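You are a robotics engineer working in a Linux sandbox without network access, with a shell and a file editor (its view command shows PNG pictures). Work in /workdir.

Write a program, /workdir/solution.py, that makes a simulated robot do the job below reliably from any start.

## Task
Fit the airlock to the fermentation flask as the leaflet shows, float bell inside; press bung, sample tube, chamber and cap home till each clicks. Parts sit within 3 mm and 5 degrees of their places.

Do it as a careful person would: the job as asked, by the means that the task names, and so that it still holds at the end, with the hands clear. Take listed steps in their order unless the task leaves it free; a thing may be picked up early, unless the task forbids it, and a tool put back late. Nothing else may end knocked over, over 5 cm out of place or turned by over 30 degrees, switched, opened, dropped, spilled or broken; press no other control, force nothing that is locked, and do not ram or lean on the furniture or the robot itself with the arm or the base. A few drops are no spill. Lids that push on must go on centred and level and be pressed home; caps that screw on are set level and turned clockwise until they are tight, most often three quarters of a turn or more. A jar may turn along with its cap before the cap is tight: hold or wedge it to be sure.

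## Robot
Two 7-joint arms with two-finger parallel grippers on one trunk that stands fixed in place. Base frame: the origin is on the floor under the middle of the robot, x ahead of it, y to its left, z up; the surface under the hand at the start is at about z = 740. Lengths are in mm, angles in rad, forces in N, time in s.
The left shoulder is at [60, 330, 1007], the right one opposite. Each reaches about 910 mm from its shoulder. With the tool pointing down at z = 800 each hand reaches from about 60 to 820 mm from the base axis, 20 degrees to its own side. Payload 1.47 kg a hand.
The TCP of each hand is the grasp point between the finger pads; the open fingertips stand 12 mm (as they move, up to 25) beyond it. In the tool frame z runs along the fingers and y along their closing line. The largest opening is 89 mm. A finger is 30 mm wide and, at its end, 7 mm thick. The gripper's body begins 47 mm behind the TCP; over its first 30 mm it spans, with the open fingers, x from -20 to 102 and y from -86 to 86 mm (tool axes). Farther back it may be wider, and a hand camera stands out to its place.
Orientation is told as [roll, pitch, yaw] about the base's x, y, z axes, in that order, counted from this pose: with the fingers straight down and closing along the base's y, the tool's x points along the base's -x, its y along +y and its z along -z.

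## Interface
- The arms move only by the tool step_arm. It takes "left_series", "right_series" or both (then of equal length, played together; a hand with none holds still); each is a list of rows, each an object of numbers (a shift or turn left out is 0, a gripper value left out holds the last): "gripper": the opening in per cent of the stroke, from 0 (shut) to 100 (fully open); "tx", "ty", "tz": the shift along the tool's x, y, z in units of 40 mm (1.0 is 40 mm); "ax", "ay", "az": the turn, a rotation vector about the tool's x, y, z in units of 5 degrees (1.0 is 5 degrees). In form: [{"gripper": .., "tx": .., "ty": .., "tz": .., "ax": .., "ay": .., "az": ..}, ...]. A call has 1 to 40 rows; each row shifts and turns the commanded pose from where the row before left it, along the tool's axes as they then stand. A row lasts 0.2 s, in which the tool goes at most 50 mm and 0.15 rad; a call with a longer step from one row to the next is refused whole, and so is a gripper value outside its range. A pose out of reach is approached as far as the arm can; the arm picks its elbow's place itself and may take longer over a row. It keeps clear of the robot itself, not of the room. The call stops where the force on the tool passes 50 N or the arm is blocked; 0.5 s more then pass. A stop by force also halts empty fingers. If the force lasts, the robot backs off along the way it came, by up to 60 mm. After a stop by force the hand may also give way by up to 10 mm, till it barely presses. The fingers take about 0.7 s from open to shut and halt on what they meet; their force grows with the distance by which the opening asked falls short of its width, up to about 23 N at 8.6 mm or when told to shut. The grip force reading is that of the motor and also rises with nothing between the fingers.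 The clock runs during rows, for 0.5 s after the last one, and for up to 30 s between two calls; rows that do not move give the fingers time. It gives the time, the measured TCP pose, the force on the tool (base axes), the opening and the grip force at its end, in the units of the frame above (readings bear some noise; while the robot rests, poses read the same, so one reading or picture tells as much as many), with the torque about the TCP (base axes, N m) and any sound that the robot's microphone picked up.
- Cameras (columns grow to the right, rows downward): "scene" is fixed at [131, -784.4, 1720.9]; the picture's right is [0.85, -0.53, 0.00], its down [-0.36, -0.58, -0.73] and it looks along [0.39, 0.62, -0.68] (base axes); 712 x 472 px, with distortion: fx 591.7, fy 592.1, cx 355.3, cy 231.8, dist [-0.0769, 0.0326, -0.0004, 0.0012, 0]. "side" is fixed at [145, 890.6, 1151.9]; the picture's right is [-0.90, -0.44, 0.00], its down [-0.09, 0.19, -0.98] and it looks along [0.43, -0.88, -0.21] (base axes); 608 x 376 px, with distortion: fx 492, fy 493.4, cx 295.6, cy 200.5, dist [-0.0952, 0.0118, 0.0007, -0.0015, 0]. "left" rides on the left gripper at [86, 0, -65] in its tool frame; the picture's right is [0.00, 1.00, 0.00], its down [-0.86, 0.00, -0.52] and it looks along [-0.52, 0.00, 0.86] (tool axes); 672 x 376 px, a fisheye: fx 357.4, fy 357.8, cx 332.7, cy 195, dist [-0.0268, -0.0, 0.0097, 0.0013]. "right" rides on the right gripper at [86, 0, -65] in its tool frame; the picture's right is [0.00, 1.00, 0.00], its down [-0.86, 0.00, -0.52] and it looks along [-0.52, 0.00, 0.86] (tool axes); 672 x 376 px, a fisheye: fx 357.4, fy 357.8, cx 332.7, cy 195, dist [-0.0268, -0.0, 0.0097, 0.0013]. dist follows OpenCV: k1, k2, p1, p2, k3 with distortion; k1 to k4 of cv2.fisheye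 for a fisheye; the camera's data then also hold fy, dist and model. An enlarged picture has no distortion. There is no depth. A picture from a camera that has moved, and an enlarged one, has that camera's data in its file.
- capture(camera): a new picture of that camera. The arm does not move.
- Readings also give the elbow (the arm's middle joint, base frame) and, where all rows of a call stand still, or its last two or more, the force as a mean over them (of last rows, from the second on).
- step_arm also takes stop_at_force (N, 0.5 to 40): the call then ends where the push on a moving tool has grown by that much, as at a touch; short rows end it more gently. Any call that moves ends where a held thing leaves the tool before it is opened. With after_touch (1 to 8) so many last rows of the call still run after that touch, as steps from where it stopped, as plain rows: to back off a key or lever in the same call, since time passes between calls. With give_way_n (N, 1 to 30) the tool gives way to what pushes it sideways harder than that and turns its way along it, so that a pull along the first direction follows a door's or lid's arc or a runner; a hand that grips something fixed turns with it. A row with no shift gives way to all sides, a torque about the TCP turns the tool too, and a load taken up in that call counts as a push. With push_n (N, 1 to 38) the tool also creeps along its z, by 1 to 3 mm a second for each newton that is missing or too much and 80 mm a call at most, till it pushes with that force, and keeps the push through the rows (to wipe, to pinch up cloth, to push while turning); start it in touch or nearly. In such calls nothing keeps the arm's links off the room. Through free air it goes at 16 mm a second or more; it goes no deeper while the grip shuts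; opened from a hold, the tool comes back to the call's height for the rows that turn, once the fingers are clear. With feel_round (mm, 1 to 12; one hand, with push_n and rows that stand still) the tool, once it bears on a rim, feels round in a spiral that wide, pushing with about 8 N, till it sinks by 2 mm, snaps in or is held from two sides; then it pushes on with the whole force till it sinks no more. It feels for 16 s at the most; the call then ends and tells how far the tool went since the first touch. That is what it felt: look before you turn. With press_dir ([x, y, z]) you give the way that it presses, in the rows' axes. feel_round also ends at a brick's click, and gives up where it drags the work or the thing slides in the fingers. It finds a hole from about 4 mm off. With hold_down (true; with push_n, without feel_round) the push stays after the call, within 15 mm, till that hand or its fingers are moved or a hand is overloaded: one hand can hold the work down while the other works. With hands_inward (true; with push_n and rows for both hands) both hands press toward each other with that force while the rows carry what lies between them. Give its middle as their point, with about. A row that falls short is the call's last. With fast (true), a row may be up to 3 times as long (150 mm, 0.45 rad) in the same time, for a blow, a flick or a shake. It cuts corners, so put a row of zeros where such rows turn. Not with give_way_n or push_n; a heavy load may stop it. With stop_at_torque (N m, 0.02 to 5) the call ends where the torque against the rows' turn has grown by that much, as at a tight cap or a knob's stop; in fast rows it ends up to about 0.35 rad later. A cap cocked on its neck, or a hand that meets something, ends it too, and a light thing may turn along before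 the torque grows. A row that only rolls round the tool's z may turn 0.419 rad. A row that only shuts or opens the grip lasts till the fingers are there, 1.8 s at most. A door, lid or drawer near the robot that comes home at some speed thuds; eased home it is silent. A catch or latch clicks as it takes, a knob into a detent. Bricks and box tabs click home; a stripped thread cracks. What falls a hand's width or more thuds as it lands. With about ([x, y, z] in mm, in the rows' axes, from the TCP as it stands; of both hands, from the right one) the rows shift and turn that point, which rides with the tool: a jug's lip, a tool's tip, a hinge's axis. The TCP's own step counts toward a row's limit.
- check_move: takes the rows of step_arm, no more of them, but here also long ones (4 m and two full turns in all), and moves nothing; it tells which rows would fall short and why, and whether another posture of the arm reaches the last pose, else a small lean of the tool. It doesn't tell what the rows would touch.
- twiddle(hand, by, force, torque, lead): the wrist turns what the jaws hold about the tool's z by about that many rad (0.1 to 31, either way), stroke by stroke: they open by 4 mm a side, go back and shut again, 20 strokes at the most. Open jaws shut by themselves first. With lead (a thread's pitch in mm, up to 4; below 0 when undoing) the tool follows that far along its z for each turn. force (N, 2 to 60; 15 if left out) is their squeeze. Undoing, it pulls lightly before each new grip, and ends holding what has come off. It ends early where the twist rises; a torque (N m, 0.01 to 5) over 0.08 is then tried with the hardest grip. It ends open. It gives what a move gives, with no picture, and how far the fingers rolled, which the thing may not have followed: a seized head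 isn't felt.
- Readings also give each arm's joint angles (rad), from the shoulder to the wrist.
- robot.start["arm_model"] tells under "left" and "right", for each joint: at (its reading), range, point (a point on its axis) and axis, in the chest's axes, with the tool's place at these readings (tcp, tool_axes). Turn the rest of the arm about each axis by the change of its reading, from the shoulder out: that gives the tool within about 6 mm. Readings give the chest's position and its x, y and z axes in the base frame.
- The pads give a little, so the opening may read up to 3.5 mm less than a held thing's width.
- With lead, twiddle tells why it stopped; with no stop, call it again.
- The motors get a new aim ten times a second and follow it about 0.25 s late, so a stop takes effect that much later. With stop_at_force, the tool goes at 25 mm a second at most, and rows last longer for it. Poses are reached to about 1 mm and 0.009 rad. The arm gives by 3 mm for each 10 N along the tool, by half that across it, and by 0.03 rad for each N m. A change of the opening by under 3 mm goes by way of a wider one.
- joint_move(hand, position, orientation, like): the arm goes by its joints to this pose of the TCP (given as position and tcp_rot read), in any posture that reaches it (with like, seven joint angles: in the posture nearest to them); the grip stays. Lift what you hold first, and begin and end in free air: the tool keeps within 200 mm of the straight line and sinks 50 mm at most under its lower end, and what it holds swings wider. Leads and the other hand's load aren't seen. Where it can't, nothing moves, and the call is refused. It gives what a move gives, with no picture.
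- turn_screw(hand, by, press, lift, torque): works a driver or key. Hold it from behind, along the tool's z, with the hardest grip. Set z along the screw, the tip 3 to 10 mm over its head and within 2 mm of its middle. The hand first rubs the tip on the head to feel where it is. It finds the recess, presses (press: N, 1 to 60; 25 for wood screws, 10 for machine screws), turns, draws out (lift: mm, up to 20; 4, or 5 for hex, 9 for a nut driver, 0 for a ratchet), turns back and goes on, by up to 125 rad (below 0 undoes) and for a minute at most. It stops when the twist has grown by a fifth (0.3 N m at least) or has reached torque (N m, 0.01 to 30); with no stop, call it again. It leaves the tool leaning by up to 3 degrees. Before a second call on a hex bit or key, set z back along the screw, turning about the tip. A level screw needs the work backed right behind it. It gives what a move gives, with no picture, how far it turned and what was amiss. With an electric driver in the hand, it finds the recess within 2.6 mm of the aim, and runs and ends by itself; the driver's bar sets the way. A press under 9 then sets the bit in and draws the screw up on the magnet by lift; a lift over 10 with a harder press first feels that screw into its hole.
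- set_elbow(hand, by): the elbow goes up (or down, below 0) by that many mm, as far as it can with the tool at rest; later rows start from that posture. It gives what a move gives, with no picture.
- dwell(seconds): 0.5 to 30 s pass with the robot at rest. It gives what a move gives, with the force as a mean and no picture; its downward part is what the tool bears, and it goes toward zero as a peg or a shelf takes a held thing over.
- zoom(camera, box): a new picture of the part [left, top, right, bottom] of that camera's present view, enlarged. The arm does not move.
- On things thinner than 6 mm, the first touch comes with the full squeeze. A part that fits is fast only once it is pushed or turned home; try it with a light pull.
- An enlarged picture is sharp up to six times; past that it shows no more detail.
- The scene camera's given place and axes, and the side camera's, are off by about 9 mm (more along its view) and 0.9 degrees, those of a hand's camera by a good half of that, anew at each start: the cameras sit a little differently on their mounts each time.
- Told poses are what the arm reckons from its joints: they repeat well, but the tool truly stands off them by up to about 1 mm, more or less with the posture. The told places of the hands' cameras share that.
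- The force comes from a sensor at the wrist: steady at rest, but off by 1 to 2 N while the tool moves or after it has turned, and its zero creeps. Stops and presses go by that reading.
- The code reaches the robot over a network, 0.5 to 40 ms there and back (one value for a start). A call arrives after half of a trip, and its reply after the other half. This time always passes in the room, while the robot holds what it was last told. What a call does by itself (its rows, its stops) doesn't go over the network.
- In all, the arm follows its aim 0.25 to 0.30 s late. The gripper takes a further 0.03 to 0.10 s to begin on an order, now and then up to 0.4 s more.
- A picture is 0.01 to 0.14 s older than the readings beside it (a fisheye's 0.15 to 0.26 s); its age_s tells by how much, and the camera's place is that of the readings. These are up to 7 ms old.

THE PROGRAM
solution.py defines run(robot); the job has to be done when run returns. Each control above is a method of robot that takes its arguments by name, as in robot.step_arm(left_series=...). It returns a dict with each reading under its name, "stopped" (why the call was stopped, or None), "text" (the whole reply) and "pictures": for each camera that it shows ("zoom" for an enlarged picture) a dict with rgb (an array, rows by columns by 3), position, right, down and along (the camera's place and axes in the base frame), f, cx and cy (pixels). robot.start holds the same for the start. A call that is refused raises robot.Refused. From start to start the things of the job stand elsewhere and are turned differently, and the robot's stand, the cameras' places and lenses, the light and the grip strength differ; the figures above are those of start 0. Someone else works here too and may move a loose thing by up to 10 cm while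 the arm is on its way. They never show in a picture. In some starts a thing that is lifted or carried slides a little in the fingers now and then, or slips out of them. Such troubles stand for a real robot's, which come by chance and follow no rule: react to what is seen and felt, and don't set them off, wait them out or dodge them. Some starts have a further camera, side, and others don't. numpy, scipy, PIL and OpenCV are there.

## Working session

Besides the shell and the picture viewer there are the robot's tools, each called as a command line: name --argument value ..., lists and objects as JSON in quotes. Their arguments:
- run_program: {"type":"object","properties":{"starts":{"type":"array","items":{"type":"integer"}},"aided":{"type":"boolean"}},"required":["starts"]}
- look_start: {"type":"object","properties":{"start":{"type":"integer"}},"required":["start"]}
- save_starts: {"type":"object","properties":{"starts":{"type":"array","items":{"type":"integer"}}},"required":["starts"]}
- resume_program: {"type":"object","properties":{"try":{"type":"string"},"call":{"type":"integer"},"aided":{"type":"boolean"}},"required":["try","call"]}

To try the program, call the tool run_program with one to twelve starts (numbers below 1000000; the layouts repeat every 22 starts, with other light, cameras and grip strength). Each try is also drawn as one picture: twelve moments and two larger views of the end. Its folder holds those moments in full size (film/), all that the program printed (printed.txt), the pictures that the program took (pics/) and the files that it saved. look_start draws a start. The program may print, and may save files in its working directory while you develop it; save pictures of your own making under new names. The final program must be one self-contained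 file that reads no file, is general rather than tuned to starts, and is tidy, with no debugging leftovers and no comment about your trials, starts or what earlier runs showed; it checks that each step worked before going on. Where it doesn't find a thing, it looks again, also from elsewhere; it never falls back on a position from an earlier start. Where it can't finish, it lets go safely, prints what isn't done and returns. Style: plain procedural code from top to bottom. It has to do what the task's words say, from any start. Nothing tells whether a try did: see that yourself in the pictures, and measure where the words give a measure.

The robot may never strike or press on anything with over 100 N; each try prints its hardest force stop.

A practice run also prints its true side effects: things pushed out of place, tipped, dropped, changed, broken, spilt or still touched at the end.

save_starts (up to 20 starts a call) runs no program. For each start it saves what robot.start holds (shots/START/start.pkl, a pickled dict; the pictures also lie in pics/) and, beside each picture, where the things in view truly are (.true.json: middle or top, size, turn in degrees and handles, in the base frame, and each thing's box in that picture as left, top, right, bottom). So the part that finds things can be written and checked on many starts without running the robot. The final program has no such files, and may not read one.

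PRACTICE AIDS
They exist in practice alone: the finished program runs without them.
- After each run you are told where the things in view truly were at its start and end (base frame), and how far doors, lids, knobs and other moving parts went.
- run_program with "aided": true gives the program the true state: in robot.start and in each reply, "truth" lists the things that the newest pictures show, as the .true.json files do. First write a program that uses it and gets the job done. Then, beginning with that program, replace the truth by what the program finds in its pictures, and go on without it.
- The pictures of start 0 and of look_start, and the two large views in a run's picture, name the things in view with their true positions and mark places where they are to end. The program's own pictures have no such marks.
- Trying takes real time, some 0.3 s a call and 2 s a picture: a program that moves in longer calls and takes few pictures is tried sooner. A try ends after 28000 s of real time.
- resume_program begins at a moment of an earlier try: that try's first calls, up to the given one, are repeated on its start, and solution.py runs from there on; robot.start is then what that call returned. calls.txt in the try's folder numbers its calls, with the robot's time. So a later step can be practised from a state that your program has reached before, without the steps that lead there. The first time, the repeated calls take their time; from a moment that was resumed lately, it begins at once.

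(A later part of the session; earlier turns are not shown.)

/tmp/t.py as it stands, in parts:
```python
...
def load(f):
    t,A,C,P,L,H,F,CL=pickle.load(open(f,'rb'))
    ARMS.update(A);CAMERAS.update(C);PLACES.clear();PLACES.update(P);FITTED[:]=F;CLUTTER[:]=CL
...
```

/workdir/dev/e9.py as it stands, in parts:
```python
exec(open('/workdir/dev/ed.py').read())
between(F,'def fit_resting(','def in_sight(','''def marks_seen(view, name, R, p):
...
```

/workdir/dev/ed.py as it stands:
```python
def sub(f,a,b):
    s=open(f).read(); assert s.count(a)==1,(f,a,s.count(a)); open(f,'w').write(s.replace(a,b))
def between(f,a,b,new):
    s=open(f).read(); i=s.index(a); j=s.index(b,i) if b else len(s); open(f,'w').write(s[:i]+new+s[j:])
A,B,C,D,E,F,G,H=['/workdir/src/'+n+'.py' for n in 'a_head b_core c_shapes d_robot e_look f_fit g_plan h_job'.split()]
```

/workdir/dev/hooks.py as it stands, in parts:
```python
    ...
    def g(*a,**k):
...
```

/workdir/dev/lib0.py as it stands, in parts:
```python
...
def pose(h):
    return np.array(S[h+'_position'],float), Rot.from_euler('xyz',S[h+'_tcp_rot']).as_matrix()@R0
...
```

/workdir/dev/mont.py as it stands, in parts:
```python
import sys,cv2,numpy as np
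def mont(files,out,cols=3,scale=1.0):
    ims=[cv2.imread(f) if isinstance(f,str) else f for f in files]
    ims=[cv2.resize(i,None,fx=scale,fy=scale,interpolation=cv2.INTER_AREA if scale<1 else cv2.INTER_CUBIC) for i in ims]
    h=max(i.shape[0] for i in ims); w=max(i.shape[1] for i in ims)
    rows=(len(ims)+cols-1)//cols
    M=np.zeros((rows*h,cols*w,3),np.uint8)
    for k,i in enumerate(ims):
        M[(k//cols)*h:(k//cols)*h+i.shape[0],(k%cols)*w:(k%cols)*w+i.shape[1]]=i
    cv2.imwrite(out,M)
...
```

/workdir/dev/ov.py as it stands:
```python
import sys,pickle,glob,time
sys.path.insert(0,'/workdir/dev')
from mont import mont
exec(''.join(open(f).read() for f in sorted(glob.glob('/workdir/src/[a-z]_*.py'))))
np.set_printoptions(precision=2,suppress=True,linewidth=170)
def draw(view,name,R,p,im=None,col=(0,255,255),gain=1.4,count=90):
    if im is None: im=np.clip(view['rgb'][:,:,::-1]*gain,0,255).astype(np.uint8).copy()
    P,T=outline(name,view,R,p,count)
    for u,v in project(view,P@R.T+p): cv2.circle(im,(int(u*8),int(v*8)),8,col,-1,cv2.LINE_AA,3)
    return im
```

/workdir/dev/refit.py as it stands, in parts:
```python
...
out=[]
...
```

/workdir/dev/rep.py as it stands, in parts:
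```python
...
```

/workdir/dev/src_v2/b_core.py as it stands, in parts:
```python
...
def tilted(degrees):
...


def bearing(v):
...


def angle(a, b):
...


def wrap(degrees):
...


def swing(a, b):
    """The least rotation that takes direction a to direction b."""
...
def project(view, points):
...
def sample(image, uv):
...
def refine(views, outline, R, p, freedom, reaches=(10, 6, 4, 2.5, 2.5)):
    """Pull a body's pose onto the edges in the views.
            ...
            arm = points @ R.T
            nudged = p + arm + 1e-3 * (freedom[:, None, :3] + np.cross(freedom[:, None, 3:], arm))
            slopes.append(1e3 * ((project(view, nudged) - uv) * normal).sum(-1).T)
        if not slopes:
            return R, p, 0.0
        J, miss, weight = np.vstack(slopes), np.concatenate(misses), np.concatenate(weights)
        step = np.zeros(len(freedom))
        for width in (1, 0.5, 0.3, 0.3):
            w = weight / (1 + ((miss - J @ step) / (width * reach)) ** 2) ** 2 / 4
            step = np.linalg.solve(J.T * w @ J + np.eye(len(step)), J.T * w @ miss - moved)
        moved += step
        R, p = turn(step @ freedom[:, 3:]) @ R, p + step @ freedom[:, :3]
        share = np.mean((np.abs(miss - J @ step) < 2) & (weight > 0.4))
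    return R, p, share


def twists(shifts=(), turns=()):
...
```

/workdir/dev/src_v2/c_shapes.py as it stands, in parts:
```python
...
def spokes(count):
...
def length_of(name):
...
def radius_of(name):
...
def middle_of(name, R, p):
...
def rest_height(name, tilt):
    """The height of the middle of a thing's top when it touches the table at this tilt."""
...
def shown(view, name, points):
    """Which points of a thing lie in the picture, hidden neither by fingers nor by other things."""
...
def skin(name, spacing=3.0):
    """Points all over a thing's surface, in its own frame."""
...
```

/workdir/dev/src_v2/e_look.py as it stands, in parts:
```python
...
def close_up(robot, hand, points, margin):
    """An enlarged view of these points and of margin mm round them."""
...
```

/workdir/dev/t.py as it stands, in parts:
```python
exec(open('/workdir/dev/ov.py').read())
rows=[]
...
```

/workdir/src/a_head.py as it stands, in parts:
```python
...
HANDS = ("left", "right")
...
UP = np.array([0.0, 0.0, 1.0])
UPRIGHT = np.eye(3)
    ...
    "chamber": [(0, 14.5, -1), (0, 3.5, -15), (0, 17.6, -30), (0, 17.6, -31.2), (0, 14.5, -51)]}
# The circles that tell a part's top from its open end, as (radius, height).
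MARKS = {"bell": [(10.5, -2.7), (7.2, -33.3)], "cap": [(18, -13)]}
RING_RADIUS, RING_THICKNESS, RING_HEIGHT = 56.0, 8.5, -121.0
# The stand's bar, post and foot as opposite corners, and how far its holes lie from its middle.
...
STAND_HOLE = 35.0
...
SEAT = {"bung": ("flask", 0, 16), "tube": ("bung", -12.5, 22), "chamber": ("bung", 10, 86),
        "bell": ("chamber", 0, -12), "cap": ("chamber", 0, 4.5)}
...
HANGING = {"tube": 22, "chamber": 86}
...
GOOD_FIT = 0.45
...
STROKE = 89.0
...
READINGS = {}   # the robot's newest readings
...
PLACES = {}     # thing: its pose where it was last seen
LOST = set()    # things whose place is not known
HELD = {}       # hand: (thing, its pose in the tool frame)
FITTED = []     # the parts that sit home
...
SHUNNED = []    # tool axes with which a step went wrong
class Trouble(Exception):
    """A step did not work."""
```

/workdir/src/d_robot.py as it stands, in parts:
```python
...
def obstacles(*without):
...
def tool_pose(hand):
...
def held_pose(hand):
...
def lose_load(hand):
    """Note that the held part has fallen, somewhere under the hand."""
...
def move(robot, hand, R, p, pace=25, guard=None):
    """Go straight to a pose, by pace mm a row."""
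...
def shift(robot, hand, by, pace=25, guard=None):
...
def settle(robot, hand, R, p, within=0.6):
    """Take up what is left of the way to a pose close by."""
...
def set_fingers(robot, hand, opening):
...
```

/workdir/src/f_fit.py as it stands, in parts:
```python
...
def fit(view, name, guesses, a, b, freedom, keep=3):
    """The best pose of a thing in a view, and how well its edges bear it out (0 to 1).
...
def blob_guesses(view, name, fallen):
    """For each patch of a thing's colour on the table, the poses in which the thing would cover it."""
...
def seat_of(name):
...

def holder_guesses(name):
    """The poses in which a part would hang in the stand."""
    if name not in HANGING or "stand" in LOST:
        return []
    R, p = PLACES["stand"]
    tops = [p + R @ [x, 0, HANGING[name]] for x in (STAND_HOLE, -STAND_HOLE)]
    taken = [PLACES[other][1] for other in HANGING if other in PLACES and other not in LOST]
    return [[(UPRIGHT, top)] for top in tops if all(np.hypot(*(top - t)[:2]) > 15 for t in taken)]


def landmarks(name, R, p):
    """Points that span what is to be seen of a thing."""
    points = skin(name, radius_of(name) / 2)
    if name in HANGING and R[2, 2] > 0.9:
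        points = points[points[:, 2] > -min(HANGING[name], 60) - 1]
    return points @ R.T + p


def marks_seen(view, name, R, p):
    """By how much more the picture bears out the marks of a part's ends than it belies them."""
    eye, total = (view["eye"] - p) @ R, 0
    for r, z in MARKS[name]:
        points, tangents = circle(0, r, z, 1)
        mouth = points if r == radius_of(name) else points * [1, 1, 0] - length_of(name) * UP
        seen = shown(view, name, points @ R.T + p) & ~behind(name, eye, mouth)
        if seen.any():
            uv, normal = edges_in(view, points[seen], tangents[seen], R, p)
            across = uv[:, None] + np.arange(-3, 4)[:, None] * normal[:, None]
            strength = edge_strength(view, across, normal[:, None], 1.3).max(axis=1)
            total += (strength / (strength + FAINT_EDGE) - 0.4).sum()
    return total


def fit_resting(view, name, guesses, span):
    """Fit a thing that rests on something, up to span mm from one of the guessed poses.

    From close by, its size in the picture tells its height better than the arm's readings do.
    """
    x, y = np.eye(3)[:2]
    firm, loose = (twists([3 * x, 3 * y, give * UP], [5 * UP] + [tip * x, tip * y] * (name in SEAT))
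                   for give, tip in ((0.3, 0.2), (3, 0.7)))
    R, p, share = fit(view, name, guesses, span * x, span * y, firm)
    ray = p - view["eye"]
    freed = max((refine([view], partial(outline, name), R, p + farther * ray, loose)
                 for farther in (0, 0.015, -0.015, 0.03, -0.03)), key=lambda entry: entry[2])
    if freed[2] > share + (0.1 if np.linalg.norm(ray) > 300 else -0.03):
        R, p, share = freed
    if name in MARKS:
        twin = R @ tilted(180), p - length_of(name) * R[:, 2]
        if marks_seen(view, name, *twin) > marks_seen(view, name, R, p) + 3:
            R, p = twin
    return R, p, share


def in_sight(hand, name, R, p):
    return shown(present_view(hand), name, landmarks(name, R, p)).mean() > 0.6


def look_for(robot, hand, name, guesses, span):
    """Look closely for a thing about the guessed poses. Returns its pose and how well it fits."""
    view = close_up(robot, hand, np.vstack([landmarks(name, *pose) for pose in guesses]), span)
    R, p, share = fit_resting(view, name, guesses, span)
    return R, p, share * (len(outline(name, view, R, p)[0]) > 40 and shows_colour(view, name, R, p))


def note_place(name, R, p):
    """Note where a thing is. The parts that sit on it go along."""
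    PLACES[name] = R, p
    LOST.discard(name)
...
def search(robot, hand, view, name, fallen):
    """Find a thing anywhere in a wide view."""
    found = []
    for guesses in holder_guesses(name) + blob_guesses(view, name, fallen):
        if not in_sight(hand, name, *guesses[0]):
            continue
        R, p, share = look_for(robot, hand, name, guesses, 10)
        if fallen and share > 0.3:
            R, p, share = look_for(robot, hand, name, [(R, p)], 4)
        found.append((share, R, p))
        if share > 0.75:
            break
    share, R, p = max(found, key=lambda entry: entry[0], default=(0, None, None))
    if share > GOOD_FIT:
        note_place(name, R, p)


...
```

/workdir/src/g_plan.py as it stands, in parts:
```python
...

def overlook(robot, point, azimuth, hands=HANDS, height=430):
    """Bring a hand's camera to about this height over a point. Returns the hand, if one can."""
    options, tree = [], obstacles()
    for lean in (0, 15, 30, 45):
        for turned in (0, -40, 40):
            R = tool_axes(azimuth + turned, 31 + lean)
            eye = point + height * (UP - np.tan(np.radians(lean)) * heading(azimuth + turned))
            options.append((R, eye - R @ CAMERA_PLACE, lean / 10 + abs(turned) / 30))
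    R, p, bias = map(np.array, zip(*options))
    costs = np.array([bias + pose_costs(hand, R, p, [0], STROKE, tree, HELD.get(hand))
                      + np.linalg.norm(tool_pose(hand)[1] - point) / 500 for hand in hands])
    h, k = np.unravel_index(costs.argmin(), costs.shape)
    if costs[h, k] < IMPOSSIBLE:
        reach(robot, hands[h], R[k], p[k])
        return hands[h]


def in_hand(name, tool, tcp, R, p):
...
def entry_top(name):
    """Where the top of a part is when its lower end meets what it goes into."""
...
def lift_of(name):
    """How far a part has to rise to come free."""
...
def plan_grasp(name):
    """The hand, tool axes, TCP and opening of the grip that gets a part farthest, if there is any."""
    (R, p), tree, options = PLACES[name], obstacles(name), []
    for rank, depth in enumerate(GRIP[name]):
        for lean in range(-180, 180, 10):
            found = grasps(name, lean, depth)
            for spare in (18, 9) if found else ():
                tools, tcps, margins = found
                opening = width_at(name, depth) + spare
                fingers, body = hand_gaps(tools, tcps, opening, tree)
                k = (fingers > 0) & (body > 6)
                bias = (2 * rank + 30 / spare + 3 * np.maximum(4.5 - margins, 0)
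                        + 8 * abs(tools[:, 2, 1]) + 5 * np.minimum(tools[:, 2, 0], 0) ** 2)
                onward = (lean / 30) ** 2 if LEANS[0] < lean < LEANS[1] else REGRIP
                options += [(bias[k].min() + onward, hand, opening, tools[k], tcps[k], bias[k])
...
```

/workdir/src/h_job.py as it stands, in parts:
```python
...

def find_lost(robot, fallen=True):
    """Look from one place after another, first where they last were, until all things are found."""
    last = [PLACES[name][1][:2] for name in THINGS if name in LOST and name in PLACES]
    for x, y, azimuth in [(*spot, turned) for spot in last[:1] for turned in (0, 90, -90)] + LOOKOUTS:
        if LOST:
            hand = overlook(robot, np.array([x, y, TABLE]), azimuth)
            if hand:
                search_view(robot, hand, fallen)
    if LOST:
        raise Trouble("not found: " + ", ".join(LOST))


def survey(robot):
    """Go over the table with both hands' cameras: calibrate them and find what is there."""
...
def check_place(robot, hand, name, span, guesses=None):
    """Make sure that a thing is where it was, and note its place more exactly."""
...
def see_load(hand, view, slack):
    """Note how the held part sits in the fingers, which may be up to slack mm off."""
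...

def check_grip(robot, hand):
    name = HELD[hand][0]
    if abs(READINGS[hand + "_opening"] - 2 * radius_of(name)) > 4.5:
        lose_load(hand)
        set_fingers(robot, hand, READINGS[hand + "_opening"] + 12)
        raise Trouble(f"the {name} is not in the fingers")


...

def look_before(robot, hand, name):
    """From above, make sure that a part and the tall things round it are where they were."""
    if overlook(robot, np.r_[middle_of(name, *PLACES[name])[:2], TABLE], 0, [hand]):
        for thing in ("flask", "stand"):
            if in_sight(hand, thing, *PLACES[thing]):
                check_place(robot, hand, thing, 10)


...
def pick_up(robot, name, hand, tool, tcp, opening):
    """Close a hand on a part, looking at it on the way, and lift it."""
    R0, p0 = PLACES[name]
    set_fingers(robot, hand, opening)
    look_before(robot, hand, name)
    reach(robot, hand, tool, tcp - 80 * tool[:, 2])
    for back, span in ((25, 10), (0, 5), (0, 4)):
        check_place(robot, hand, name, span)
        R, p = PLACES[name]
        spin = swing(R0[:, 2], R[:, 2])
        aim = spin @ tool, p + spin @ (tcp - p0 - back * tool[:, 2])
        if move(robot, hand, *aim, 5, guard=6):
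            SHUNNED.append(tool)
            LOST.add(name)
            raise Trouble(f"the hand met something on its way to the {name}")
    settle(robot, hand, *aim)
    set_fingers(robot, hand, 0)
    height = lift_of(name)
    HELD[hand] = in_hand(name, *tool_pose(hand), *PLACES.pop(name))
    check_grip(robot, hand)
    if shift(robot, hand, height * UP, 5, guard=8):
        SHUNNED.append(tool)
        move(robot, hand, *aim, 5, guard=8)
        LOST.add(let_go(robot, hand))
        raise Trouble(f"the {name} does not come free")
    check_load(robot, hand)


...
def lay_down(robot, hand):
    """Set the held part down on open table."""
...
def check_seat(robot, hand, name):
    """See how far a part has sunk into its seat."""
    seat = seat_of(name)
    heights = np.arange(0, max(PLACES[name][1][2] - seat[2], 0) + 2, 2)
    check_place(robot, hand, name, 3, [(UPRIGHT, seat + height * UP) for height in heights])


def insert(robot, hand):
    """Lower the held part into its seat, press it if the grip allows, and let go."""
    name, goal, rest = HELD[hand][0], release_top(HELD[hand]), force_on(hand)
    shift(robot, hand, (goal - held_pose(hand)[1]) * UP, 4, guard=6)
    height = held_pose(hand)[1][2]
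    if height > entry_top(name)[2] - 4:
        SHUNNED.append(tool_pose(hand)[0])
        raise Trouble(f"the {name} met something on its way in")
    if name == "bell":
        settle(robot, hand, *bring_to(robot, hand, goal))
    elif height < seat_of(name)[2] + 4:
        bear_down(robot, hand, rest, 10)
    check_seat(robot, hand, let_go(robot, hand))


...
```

```bash
cd /workdir && cat > dev/e10.py <<'E'
exec(open('/workdir/dev/ed.py').read())
sub(A,'''# The circles that tell a part's top from its open end, as (radius, height).
MARKS = {"bell": [(10.5, -2.7), (7.2, -33.3)], "cap": [(18, -13)]}
''','''# Parts whose outline is the same either way up, and how unevenly bright their open end is at least.
HOLLOW = {"bell": 0.4, "cap": 0.4}
''')
between(F,'def marks_seen(','def in_sight(','''def fit_resting(view, name, guesses, span):
    """Fit a thing that rests on something, up to span mm from one of the guessed poses.

    From close by, its size in the picture tells its height better than the arm's readings do.
    """
    x, y = np.eye(3)[:2]
    firm, loose = (twists([3 * x, 3 * y, give * UP], [5 * UP] + [tip * x, tip * y] * (name in SEAT))
                   for give, tip in ((0.05, 0.05), (3, 0.7)))
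    R, p, share = fit(view, name, guesses, span * x, span * y, firm)
    ray = p - view["eye"]
    near = np.linalg.norm(ray) < 300 and name != "tube"
    best = R, p, share + (-0.03 if near else 0.1)
    for farther in (0, 0.015, -0.015, 0.03, -0.03):
        freed = refine([view], partial(outline, name), R, p + farther * ray, loose)
        if freed[2] > best[2] and np.linalg.norm(freed[1] - p) < (12 if near else 7):
            best = freed
    return best if best[1] is not p else (R, p, share)


def right_way_round(view, name, R, p):
    """A hollow part's pose, turned end for end if the end that faces the camera calls for it."""
    twins = [(R, p), (R @ tilted(180), p - length_of(name) * R[:, 2])]
    twins.sort(key=lambda pose: angle(pose[0][:, 2], view["eye"] - pose[1]))
    (facing, top), turned = twins
    disc = np.vstack([spokes(24) * r for r in np.linspace(2, radius_of(name) - 2.5, 4)])
    points = disc @ facing.T + top
    points = points[shown(view, name, points)]
    if len(points) < len(disc) / 2 or angle(facing[:, 2], view["eye"] - top) > 68:
        return R, p
    image = cv2.GaussianBlur(view["rgb"].astype(np.float32), (0, 0), 1.5).sum(axis=2)
    dark, bright = np.percentile(np.log(sample(image, project(view, points)) + 30), [10, 90])
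    return turned if bright - dark > HOLLOW[name] else (facing, top)


''')
between(F,'def holder_guesses(','def landmarks(','''def seat_guesses(name, highest):
    """The poses in which a part would stand in its seat, up to this far from home."""
    return [(UPRIGHT, seat_of(name) + height * UP) for height in np.arange(0, max(highest, 0) + 2, 2)]


def holder_guesses(name):
    """The poses in which a part would hang in the stand."""
    if name not in HANGING or "stand" in LOST:
        return []
    R, p = PLACES["stand"]
    tops = [p + R @ [x, 0, HANGING[name]] for x in (STAND_HOLE, -STAND_HOLE)]
    taken = [PLACES[other][1] for other in HANGING if other in PLACES and other not in LOST]
    return [[(UPRIGHT, top)] for top in tops if all(np.hypot(*(top - t)[:2]) > 15 for t in taken)]


''')
sub(F,'''    for guesses in holder_guesses(name) + blob_guesses(view, name, fallen):
        if not in_sight(hand, name, *guesses[0]):
            continue
        R, p, share = look_for(robot, hand, name, guesses, 10)
        if fallen and share > 0.3:
            R, p, share = look_for(robot, hand, name, [(R, p)], 4)
''','''    for guesses in blob_guesses(view, name, fallen) + holder_guesses(name):
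        if not in_sight(hand, name, *guesses[0]):
            continue
        lying = abs(guesses[0][0][2, 2]) < 0.9
        R, p, share = look_for(robot, hand, name, guesses, 30 if lying and name in HANGING else 10)
        if lying and share > 0.3:
            R, p, share = look_for(robot, hand, name, [(R, p)], 6)
''')
# ---- overlook
sub(G,'''def overlook(robot, point, azimuth, hands=HANDS, height=430):
    """Bring a hand's camera to about this height over a point. Returns the hand, if one can."""
    options, tree = [], obstacles()
    for lean in (0, 15, 30, 45):
''','''def overlook(robot, point, azimuth, hands=HANDS, height=430, leans=(0, 15, 30, 45)):
    """Have a hand's camera look down on a point from this height. Returns the hand, if one can."""
    options, tree = [], obstacles()
    for lean in leans:
''')
sub(G,'lean / 10 + abs(turned) / 30','abs(lean) / 10 + abs(turned) / 30')
# ---- job
sub(H,'''def find_lost(robot, fallen=True):
    """Look from one place after another, first where they last were, until all things are found."""
''','''def check_ends(robot, name):
    """Look at a hollow part from one end, to tell its top from its open end."""
    R, p = PLACES[name]
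    azimuth, leans = (0, (0, 25)) if abs(R[2, 2]) > 0.7 else (wrap(2 * bearing(R[:, 2])) / 2, (45, -45))
    hand = overlook(robot, middle_of(name, R, p), azimuth, HANDS, 260, leans)
    if hand:
        view = close_up(robot, hand, landmarks(name, R, p), 10)
        R, p, share = fit_resting(view, name, [(R, p)], 10)
        if share > GOOD_FIT:
            note_place(name, *right_way_round(view, name, R, p))


def find_lost(robot, fallen=True):
    """Look from one place after another, first where they last were, until all things are found."""
    doubtful = [name for name in HOLLOW if name in LOST and fallen]
''')
sub(H,'''        raise Trouble("not found: " + ", ".join(LOST))
''','''        raise Trouble("not found: " + ", ".join(LOST))
    for name in doubtful:
        check_ends(robot, name)
''')
between(H,'def check_grip(','def look_before(','''def check_grip(robot, hand, least, most):
    """Make sure that the fingers stand as far apart as their part needs."""
    if not least < READINGS[hand + "_opening"] < most:
        name = HELD[hand][0]
        SHUNNED.append(tool_pose(hand)[0])
        lose_load(hand)
        set_fingers(robot, hand, READINGS[hand + "_opening"] + 12)
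        raise Trouble(f"the {name} is not in the fingers")


def check_load(robot, hand):
    """Make sure that the fingers still hold their part, and see how it sits."""
    name, (R, p) = HELD[hand][0], held_pose(hand)
    view = close_up(robot, hand, skin(name, 6) @ R.T + p, 6)
    check_grip(robot, hand, 2, STROKE)
    if not see_load(hand, view, 4) and not see_load(hand, view, 14):
        lay_down(robot, hand)
        raise Trouble(f"the {name} cannot be made out in the fingers")


''')
sub(H,'''        spin = swing(R0[:, 2], R[:, 2])
        aim = spin @ tool, p + spin @ (tcp - p0 - back * tool[:, 2])
        if move(robot, hand, *aim, 5, guard=6):
            SHUNNED.append(tool)
            LOST.add(name)
            raise Trouble(f"the hand met something on its way to the {name}")
    settle(robot, hand, *aim)
    set_fingers(robot, hand, 0)
    height = lift_of(name)
    HELD[hand] = in_hand(name, *tool_pose(hand), *PLACES.pop(name))
    check_grip(robot, hand)
''','''        spin = swing(R0[:, 2], R[:, 2])
        aim = spin @ tool, p + spin @ (tcp - p0 - back * tool[:, 2])
        if move(robot, hand, *aim, 5, guard=5):
            if back or np.linalg.norm(tool_pose(hand)[1] - aim[1]) > 3:
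                SHUNNED.append(tool)
                LOST.add(name)
                raise Trouble(f"the hand met something on its way to the {name}")
            shift(robot, hand, 0.7 * UP)
            break
    else:
        settle(robot, hand, *aim)
    set_fingers(robot, hand, 0)
    height = lift_of(name)
    HELD[hand] = in_hand(name, *tool_pose(hand), *PLACES.pop(name))
    check_grip(robot, hand, 2 * radius_of(name) - 4.5, 2 * radius_of(name) + 4.5)
''')
between(H,'''    seat = seat_of(name)
    heights = np.arange''','def insert(','''    check_place(robot, hand, name, 3, seat_guesses(name, PLACES[name][1][2] - seat_of(name)[2]))


''')
sub(H,'''    R, p = PLACES[name]
    return (angle(R[:, 2], UP) < 8 and np.hypot(*(p - seat_of(name))[:2]) < 6
            and seat_of(name)[2] - 5 < p[2] < entry_top(name)[2])''','''    (R, p), seat = PLACES[name], seat_of(name)
    highest = seat[2] + 6 if name == "bell" else entry_top(name)[2]
    return angle(R[:, 2], UP) < 8 and np.hypot(*(p - seat)[:2]) < 6 and seat[2] - 6 < p[2] < highest''')
sub(G,'''    (R, p), tree, options = PLACES[name], obstacles(name), []
    for rank, depth''','''    (R, p), tree, options = PLACES[name], obstacles(name), []
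    aloft = p[2] - rest_height(name, angle(R[:, 2], UP))
    if aloft < 3:
        R, p = PLACES[name] = R, p - aloft * UP
    for rank, depth''')
sub(F,'''    for guesses in blob_guesses(view, name, fallen) + holder_guesses(name):
''','''    places = blob_guesses(view, name, fallen) + holder_guesses(name)
    if fallen and name == list(SEAT)[len(FITTED)] and "flask" not in LOST:
        places.append(seat_guesses(name, 12))
    for guesses in places:
''')
E
python3 dev/e10.py; sed -i 's/^    m=(marks_seen.*/    m=None/' dev/refit.py; export OMP_NUM_THREADS=1 OPENBLAS_NUM_THREADS=1; (python3 dev/refit.py /tmp/r1.pkl 021_start0 021_start1 021_start2 021_start4 & python3 dev/refit.py /tmp/r2.pkl 021_start6 021_start7; wait); python3 dev/rep.py | cut -c1-150
```

```text
flask near 13 | share 0.85 min 0.73 xy [0.9 1.9 2. ] z [0.3 0.6 0.7] | share 0.87 min 0.81 xy [1.1 1.7 2.4] z [0.4 2.7 2.8]
flask far 37 | share 0.83 min 0.62 xy [1.7 3.2 6.5] z [0.4 0.6 0.9] | share 0.85 min 0.67 xy [1.6 2.7 3.5] z [0.5 3.  5. ]
stand near 6 | share 0.85 min 0.79 xy [1.7 2.1 2.1] z [0.2 0.3 0.4] | share 0.87 min 0.79 xy [1.7 1.9 2. ] z [2.  3.2 4. ]
stand far 42 | share 0.85 min 0.71 xy [1.6 3.2 4.6] z [0.4 1.4 1.8] | share 0.85 min 0.71 xy [1.6 3.2 4.6] z [0.4 1.4 1.8]
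bung near 69 | share 0.87 min 0.68 xy [0.8 1.4 2.4] z [0.5 1.3 1.6] | share 0.88 min 0.75 xy [0.7 1.3 2.2] z [0.5 1.5 1.8]
bung far 29 | share 0.90 min 0.65 xy [1.2 2.3 2.9] z [0.3 1.  1.4] | share 0.90 min 0.68 xy [1.2 2.3 2.9] z [0.1 0.6 1. ]
tube near 53 | share 0.80 min 0.62 xy [ 1.   1.8 18.7] z [ 0.4  1.2 16.2] | share 0.78 min 0.48 xy [ 1.1  2.2 23.1] z [ 0.2  1.2 15. ]
tube far 25 | share 0.79 min 0.56 xy [2.3 3.8 7.4] z [0.6 1.7 2.2] | share 0.76 min 0.56 xy [2.2 3.8 7.5] z [0.1 0.8 1.2]
chamber near 39 | share 0.82 min 0.35 xy [1.1 2.  4.8] z [0.3 1.1 1.4] | share 0.81 min 0.39 xy [1.2 2.4 4.2] z [0.4 1.3 3.8]
chamber far 18 | share 0.62 min 0.39 xy [ 2.6 20.  27.6] z [0.7 1.4 2.4] | share 0.60 min 0.24 xy [ 2.8 19.3 36.1] z [ 0.5  0.9 34. ]
bell near 67 | share 0.81 min 0.62 xy [1.2 2.  3.6] z [0.5 1.2 1.6] | share 0.81 min 0.54 xy [1.3 2.1 4.2] z [0.5 1.2 1.8]
bell far 47 | share 0.86 min 0.65 xy [1.5 2.2 3.9] z [0.5 1.  2. ] | share 0.86 min 0.67 xy [1.5 2.2 3.8] z [0.5 0.9 5.7]
cap far 5 | share 0.91 min 0.90 xy [2.3 3.7 4.4] z [0.5 0.5 0.6] | share 0.90 min 0.87 xy [2.3 3.7 4.5] z [0.5 0.5 0.5]
start1/f001.pkl flask 291 [72.9 87.7] [-1.6 -1.1  0.3] [-1.8 -1.6 -2.7] [0. 0. 0.]
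start1/f028.pkl flask 332 [67.9 87.4] [-2.6 -1.5 -0.5] [-1.8 -0.2 -4.3] [0. 0. 0.]
start1/f044.pkl tube 415 [78.2 68.3] [-1.5 -2.9  0.9] [-1.6 -3.6 -0.1] [88.9 88.5 88. ]
start1/f058.pkl flask 372 [68.8 86.7] [-2.2 -2.5 -0.7] [-1.2  0.1 -5. ] [0. 0. 0.]
start1/f086.pkl bell 441 [97.3 93.8] [-2.5 -1.4 -2. ] [-3.7 -1.1 -4.9] [88.5 89.2 89. ]
start1/f140.pkl bell 132 [67.  54.4] [ 0.2 -0.4  0.2] [ 4.1 -0.9  0.4] [179.3 179.6   0. ]
start4/f002.pkl stand 444 [94. 94.] [-0.4 -4.6  0.4] [-0.4 -4.6  0.5] [0. 0. 0.]
start4/f005.pkl chamber 410 [81.3 80.8] [-0.4 -4.5  0.3] [-0.6 -4.9 -0.1] [0.2 0.  0. ]
start4/f006.pkl tube 406 [96.6 97. ] [-0.2 -3.9 -0.2] [-0.1 -3.6 -0.1] [0.3 0.  0. ]
start4/f007.pkl bell 488 [83.4 79. ] [-1.1 -3.7  0.4] [-0.9 -3.6  0.5] [0.4 0.  0. ]
start4/f008.pkl cap 512 [89.6 87.1] [-0.3 -4.4  0.6] [-0.3 -4.4  0.5] [0.3 0.  0. ]
start4/f010.pkl stand 376 [86.  85.4] [-0.  -4.   0.6] [-0.  -4.1  0.4] [0. 0. 0.]
start4/f028.pkl flask 496 [61.6 80.4] [-0.6 -6.5  0.2] [-0.2 -2.7 -3. ] [0. 0. 0.]
start4/f041.pkl tube 106 [67.9 47.8] [ 1.1 -2.6  1.2] [  2.2 -10.3   0. ] [88.6 88.6 88. ]
start4/f050.pkl flask 555 [61.8 87.3] [-0.5 -6.1 -0. ] [-0.2 -3.5 -2.8] [0. 0. 0.]
start4/f060.pkl chamber 499 [48.  46.4] [ -7.4 -15.1  -1.2] [ -7.1 -14.1  -0.5] [88.8 90.  90. ]
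start4/f061.pkl chamber 497 [51.  50.2] [ -6.5 -13.1  -0.4] [ -6.6 -13.   -0.5] [88.3 88.8 90. ]
start4/f063.pkl chamber 180 [35.5 38.9] [ 1.1 -4.6 -1.2] [ 1.5 -3.9 -1.9] [89.8 88.9 90. ]
start4/f064.pkl chamber 180 [42.1 47.6] [ 1.3 -4.2 -1.4] [ 0.4 -3.8 -1.1] [89.9 88.9 90. ]
start4/f066.pkl chamber 419 [40.7 40.5] [-3.4 -7.8  0.9] [-3.7 -9.5 -0.5] [89.2 90.  90. ]
start4/f067.pkl chamber 419 [47.1 41.1] [-2.2 -4.3  1.2] [-2.4 -5.1 -0.5] [89.9 89.2 90. ]
start4/f093.pkl chamber 447 [42.4 44.1] [20.6 18.4  1. ] [20.7 18.4  1.3] [92. 92. 90.]
start4/f102.pkl flask 494 [88.6 81.6] [-2.2 -2.6 -0.1] [-2.2 -2.8 -0. ] [0. 0. 0.]
start6/f003.pkl tube 519 [92.2 91. ] [-1.2 -3.3  0.1] [-1.2 -3.4  0. ] [0.1 0.  0. ]
start6/f048.pkl stand 292 [78.6 81.4] [-1.4 -0.6  0.1] [-1.5 -0.9  4. ] [0. 0. 0.]
start6/f067.pkl tube 145 [79.1 78.5] [  8.5 -16.7 -16.2] [ 10.4 -20.7 -15. ] [79.6 81.3 88. ]
start6/f086.pkl tube 417 [75.  73.6] [ 6.7 -3.1  1.2] [ 6.8 -3.1 -0.1] [89.3 88.5 89. ]
start6/f087.pkl tube 417 [55.9 55.9] [ 6.  -2.3  0.8] [ 6.1 -2.4  0.6] [89.4 89.3 89. ]
start6/f129.pkl chamber 482 [39.2 38.4] [-4.  -0.4  2.4] [-3.4 -1.4  0.5] [89.9 90.  82. ]
start6/f130.pkl chamber 483 [53.8 48.5] [-1.9 -1.4  0.6] [-2.1 -1.5  0.5] [87.7 89.9 82. ]
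start6/f134.pkl chamber 183 [68.3 51. ] [-0.8 -0.2 -0.1] [-2.8  0.5  3.8] [82.7 86.7 82. ]
start6/f136.pkl chamber 120 [56.4 53.1] [-0.6 -0.4 -0.7] [-0.7 -0.4 -0.3] [82.3 82.1 82. ]
start6/f157.pkl bell 497 [78.6 92. ] [-0.7 -0.6 -0.4] [-1.9  2.2 -5.7] [88.6 89.2 89. ]
start6/f160.pkl bell 168 [73.6 77.3] [-0.8  3.5  1.4] [-1.   4.1  1.8] [89.7 89.5 89. ]
start7/f111.pkl chamber 92 [33.4 32.8] [-11.6   1.4  -0.7] [-9.7  1.6 -0.9] [89.7 89.7 90. ]
start7/f112.pkl chamber 107 [42.4 44.6] [ 4.4  0.1 -0.5] [ 4.7 -0.1 -0.5] [90.1 90.  90. ]
start7/f132.pkl flask 265 [36.6 42.9] [4.8 2.7 0.5] [ 3.9  2.2 -7.4] [0. 0. 0.]
```

```bash
cd /workdir && cat > dev/refit2.py <<'E'
import sys
src=''.join(open(f).read() for f in sorted(__import__('glob').glob('/workdir/src/[a-z]_*.py')))
exec(open('/workdir/dev/ov.py').read())
data=[]
for f in sorted(glob.glob('runs/021*/f*.pkl')):
    v,name,g,(a,b),held,(R,p,share),t=pickle.load(open(f,'rb'))
    if t is None or abs(a[1])+abs(a[2])>1e-6 or any(h[0]==name for h in held.values()) or name not in('tube','chamber','bell'): continue
    c=np.array(t['centre'])
    if np.linalg.norm(middle_of(name,*g[0])-c)>12 or np.linalg.norm(p-v['eye'])>300: continue
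    if name=='bell' and ('start1/' in f and int(f[-7:-4])>118 and int(f[-7:-4])!=140): continue
    v['rgb']=cv2.imdecode(v['rgb'],1); data.append((f,v,name,g,a[0],c,(R,p,share)))
def report(label,res):
    e=np.array([np.linalg.norm(middle_of(d[2],*r[:2])-d[5]) for d,r in zip(data,res)]); s=np.array([r[2] for r in res]); k=np.array(['start7' not in d[0] for d in data])
    print(label,len(e),np.percentile(e[k],[50,90]),f'share {s.mean():.3f}',[f'{d[0][14:-4]}:{x:.1f}/{y:.2f}' for d,x,y,kk in zip(data,e,s,k) if (x>3.3+2*(1-kk) or y<.5)],flush=True)
if sys.argv[1]=='0': report('old',[d[6] for d in data])
for var in sys.argv[2:]:
    give,tip,cap=var.split(',')
    s=src.replace('((0.05, 0.05), (3, 0.7))',f'(({give},{tip}),(3,.7))').replace('** 2) ** 2 / 4',f'** 2) ** 2 / 4*min(1,{cap}/len(J))')
    ns={}; exec(s,ns)
    report(var,[ns['fit_resting'](v,name,g,span) for f,v,name,g,span,c,_ in data])
E
export OMP_NUM_THREADS=1 OPENBLAS_NUM_THREADS=1; time (python3 dev/refit2.py 0 .05,.05,1e4 .15,.2,1e4 .5,.5,1e4 > /tmp/a & python3 dev/refit2.py 1 .5,.5,100 .5,.5,40 1,1,40 >/tmp/b; wait); cat /tmp/a /tmp/b
```

```text
old 166 [1.25 2.04] share 0.812 ['6/f066:19.4/0.82', '6/f160:3.9/0.74', '7/f109:6.4/0.31', '7/f111:11.7/0.33', '7/f112:4.4/0.42']
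.5,.5,100 166 [1.35 2.29] share 0.810 ['4/f041:4.0/0.64', '6/f160:3.7/0.79', '7/f111:11.9/0.34', '7/f112:5.0/0.44']
.5,.5,40 166 [1.36 2.32] share 0.802 ['2/f007:3.6/0.80', '4/f041:10.1/0.54', '6/f007:3.4/0.87', '6/f160:5.5/0.71', '6/f168:3.3/0.84', '7/f111:12.1/0.32', '7/f112:5.6/0.44']
1,1,40 166 [1.34 2.34] share 0.809 ['2/f007:3.6/0.80', '4/f040:5.3/0.66', '4/f041:4.3/0.61', '6/f007:3.5/0.87', '6/f160:4.2/0.76', '7/f111:12.0/0.34', '7/f112:10.6/0.40']
real	7m22.644s
user	1m44.394s
sys	2m55.693s
```

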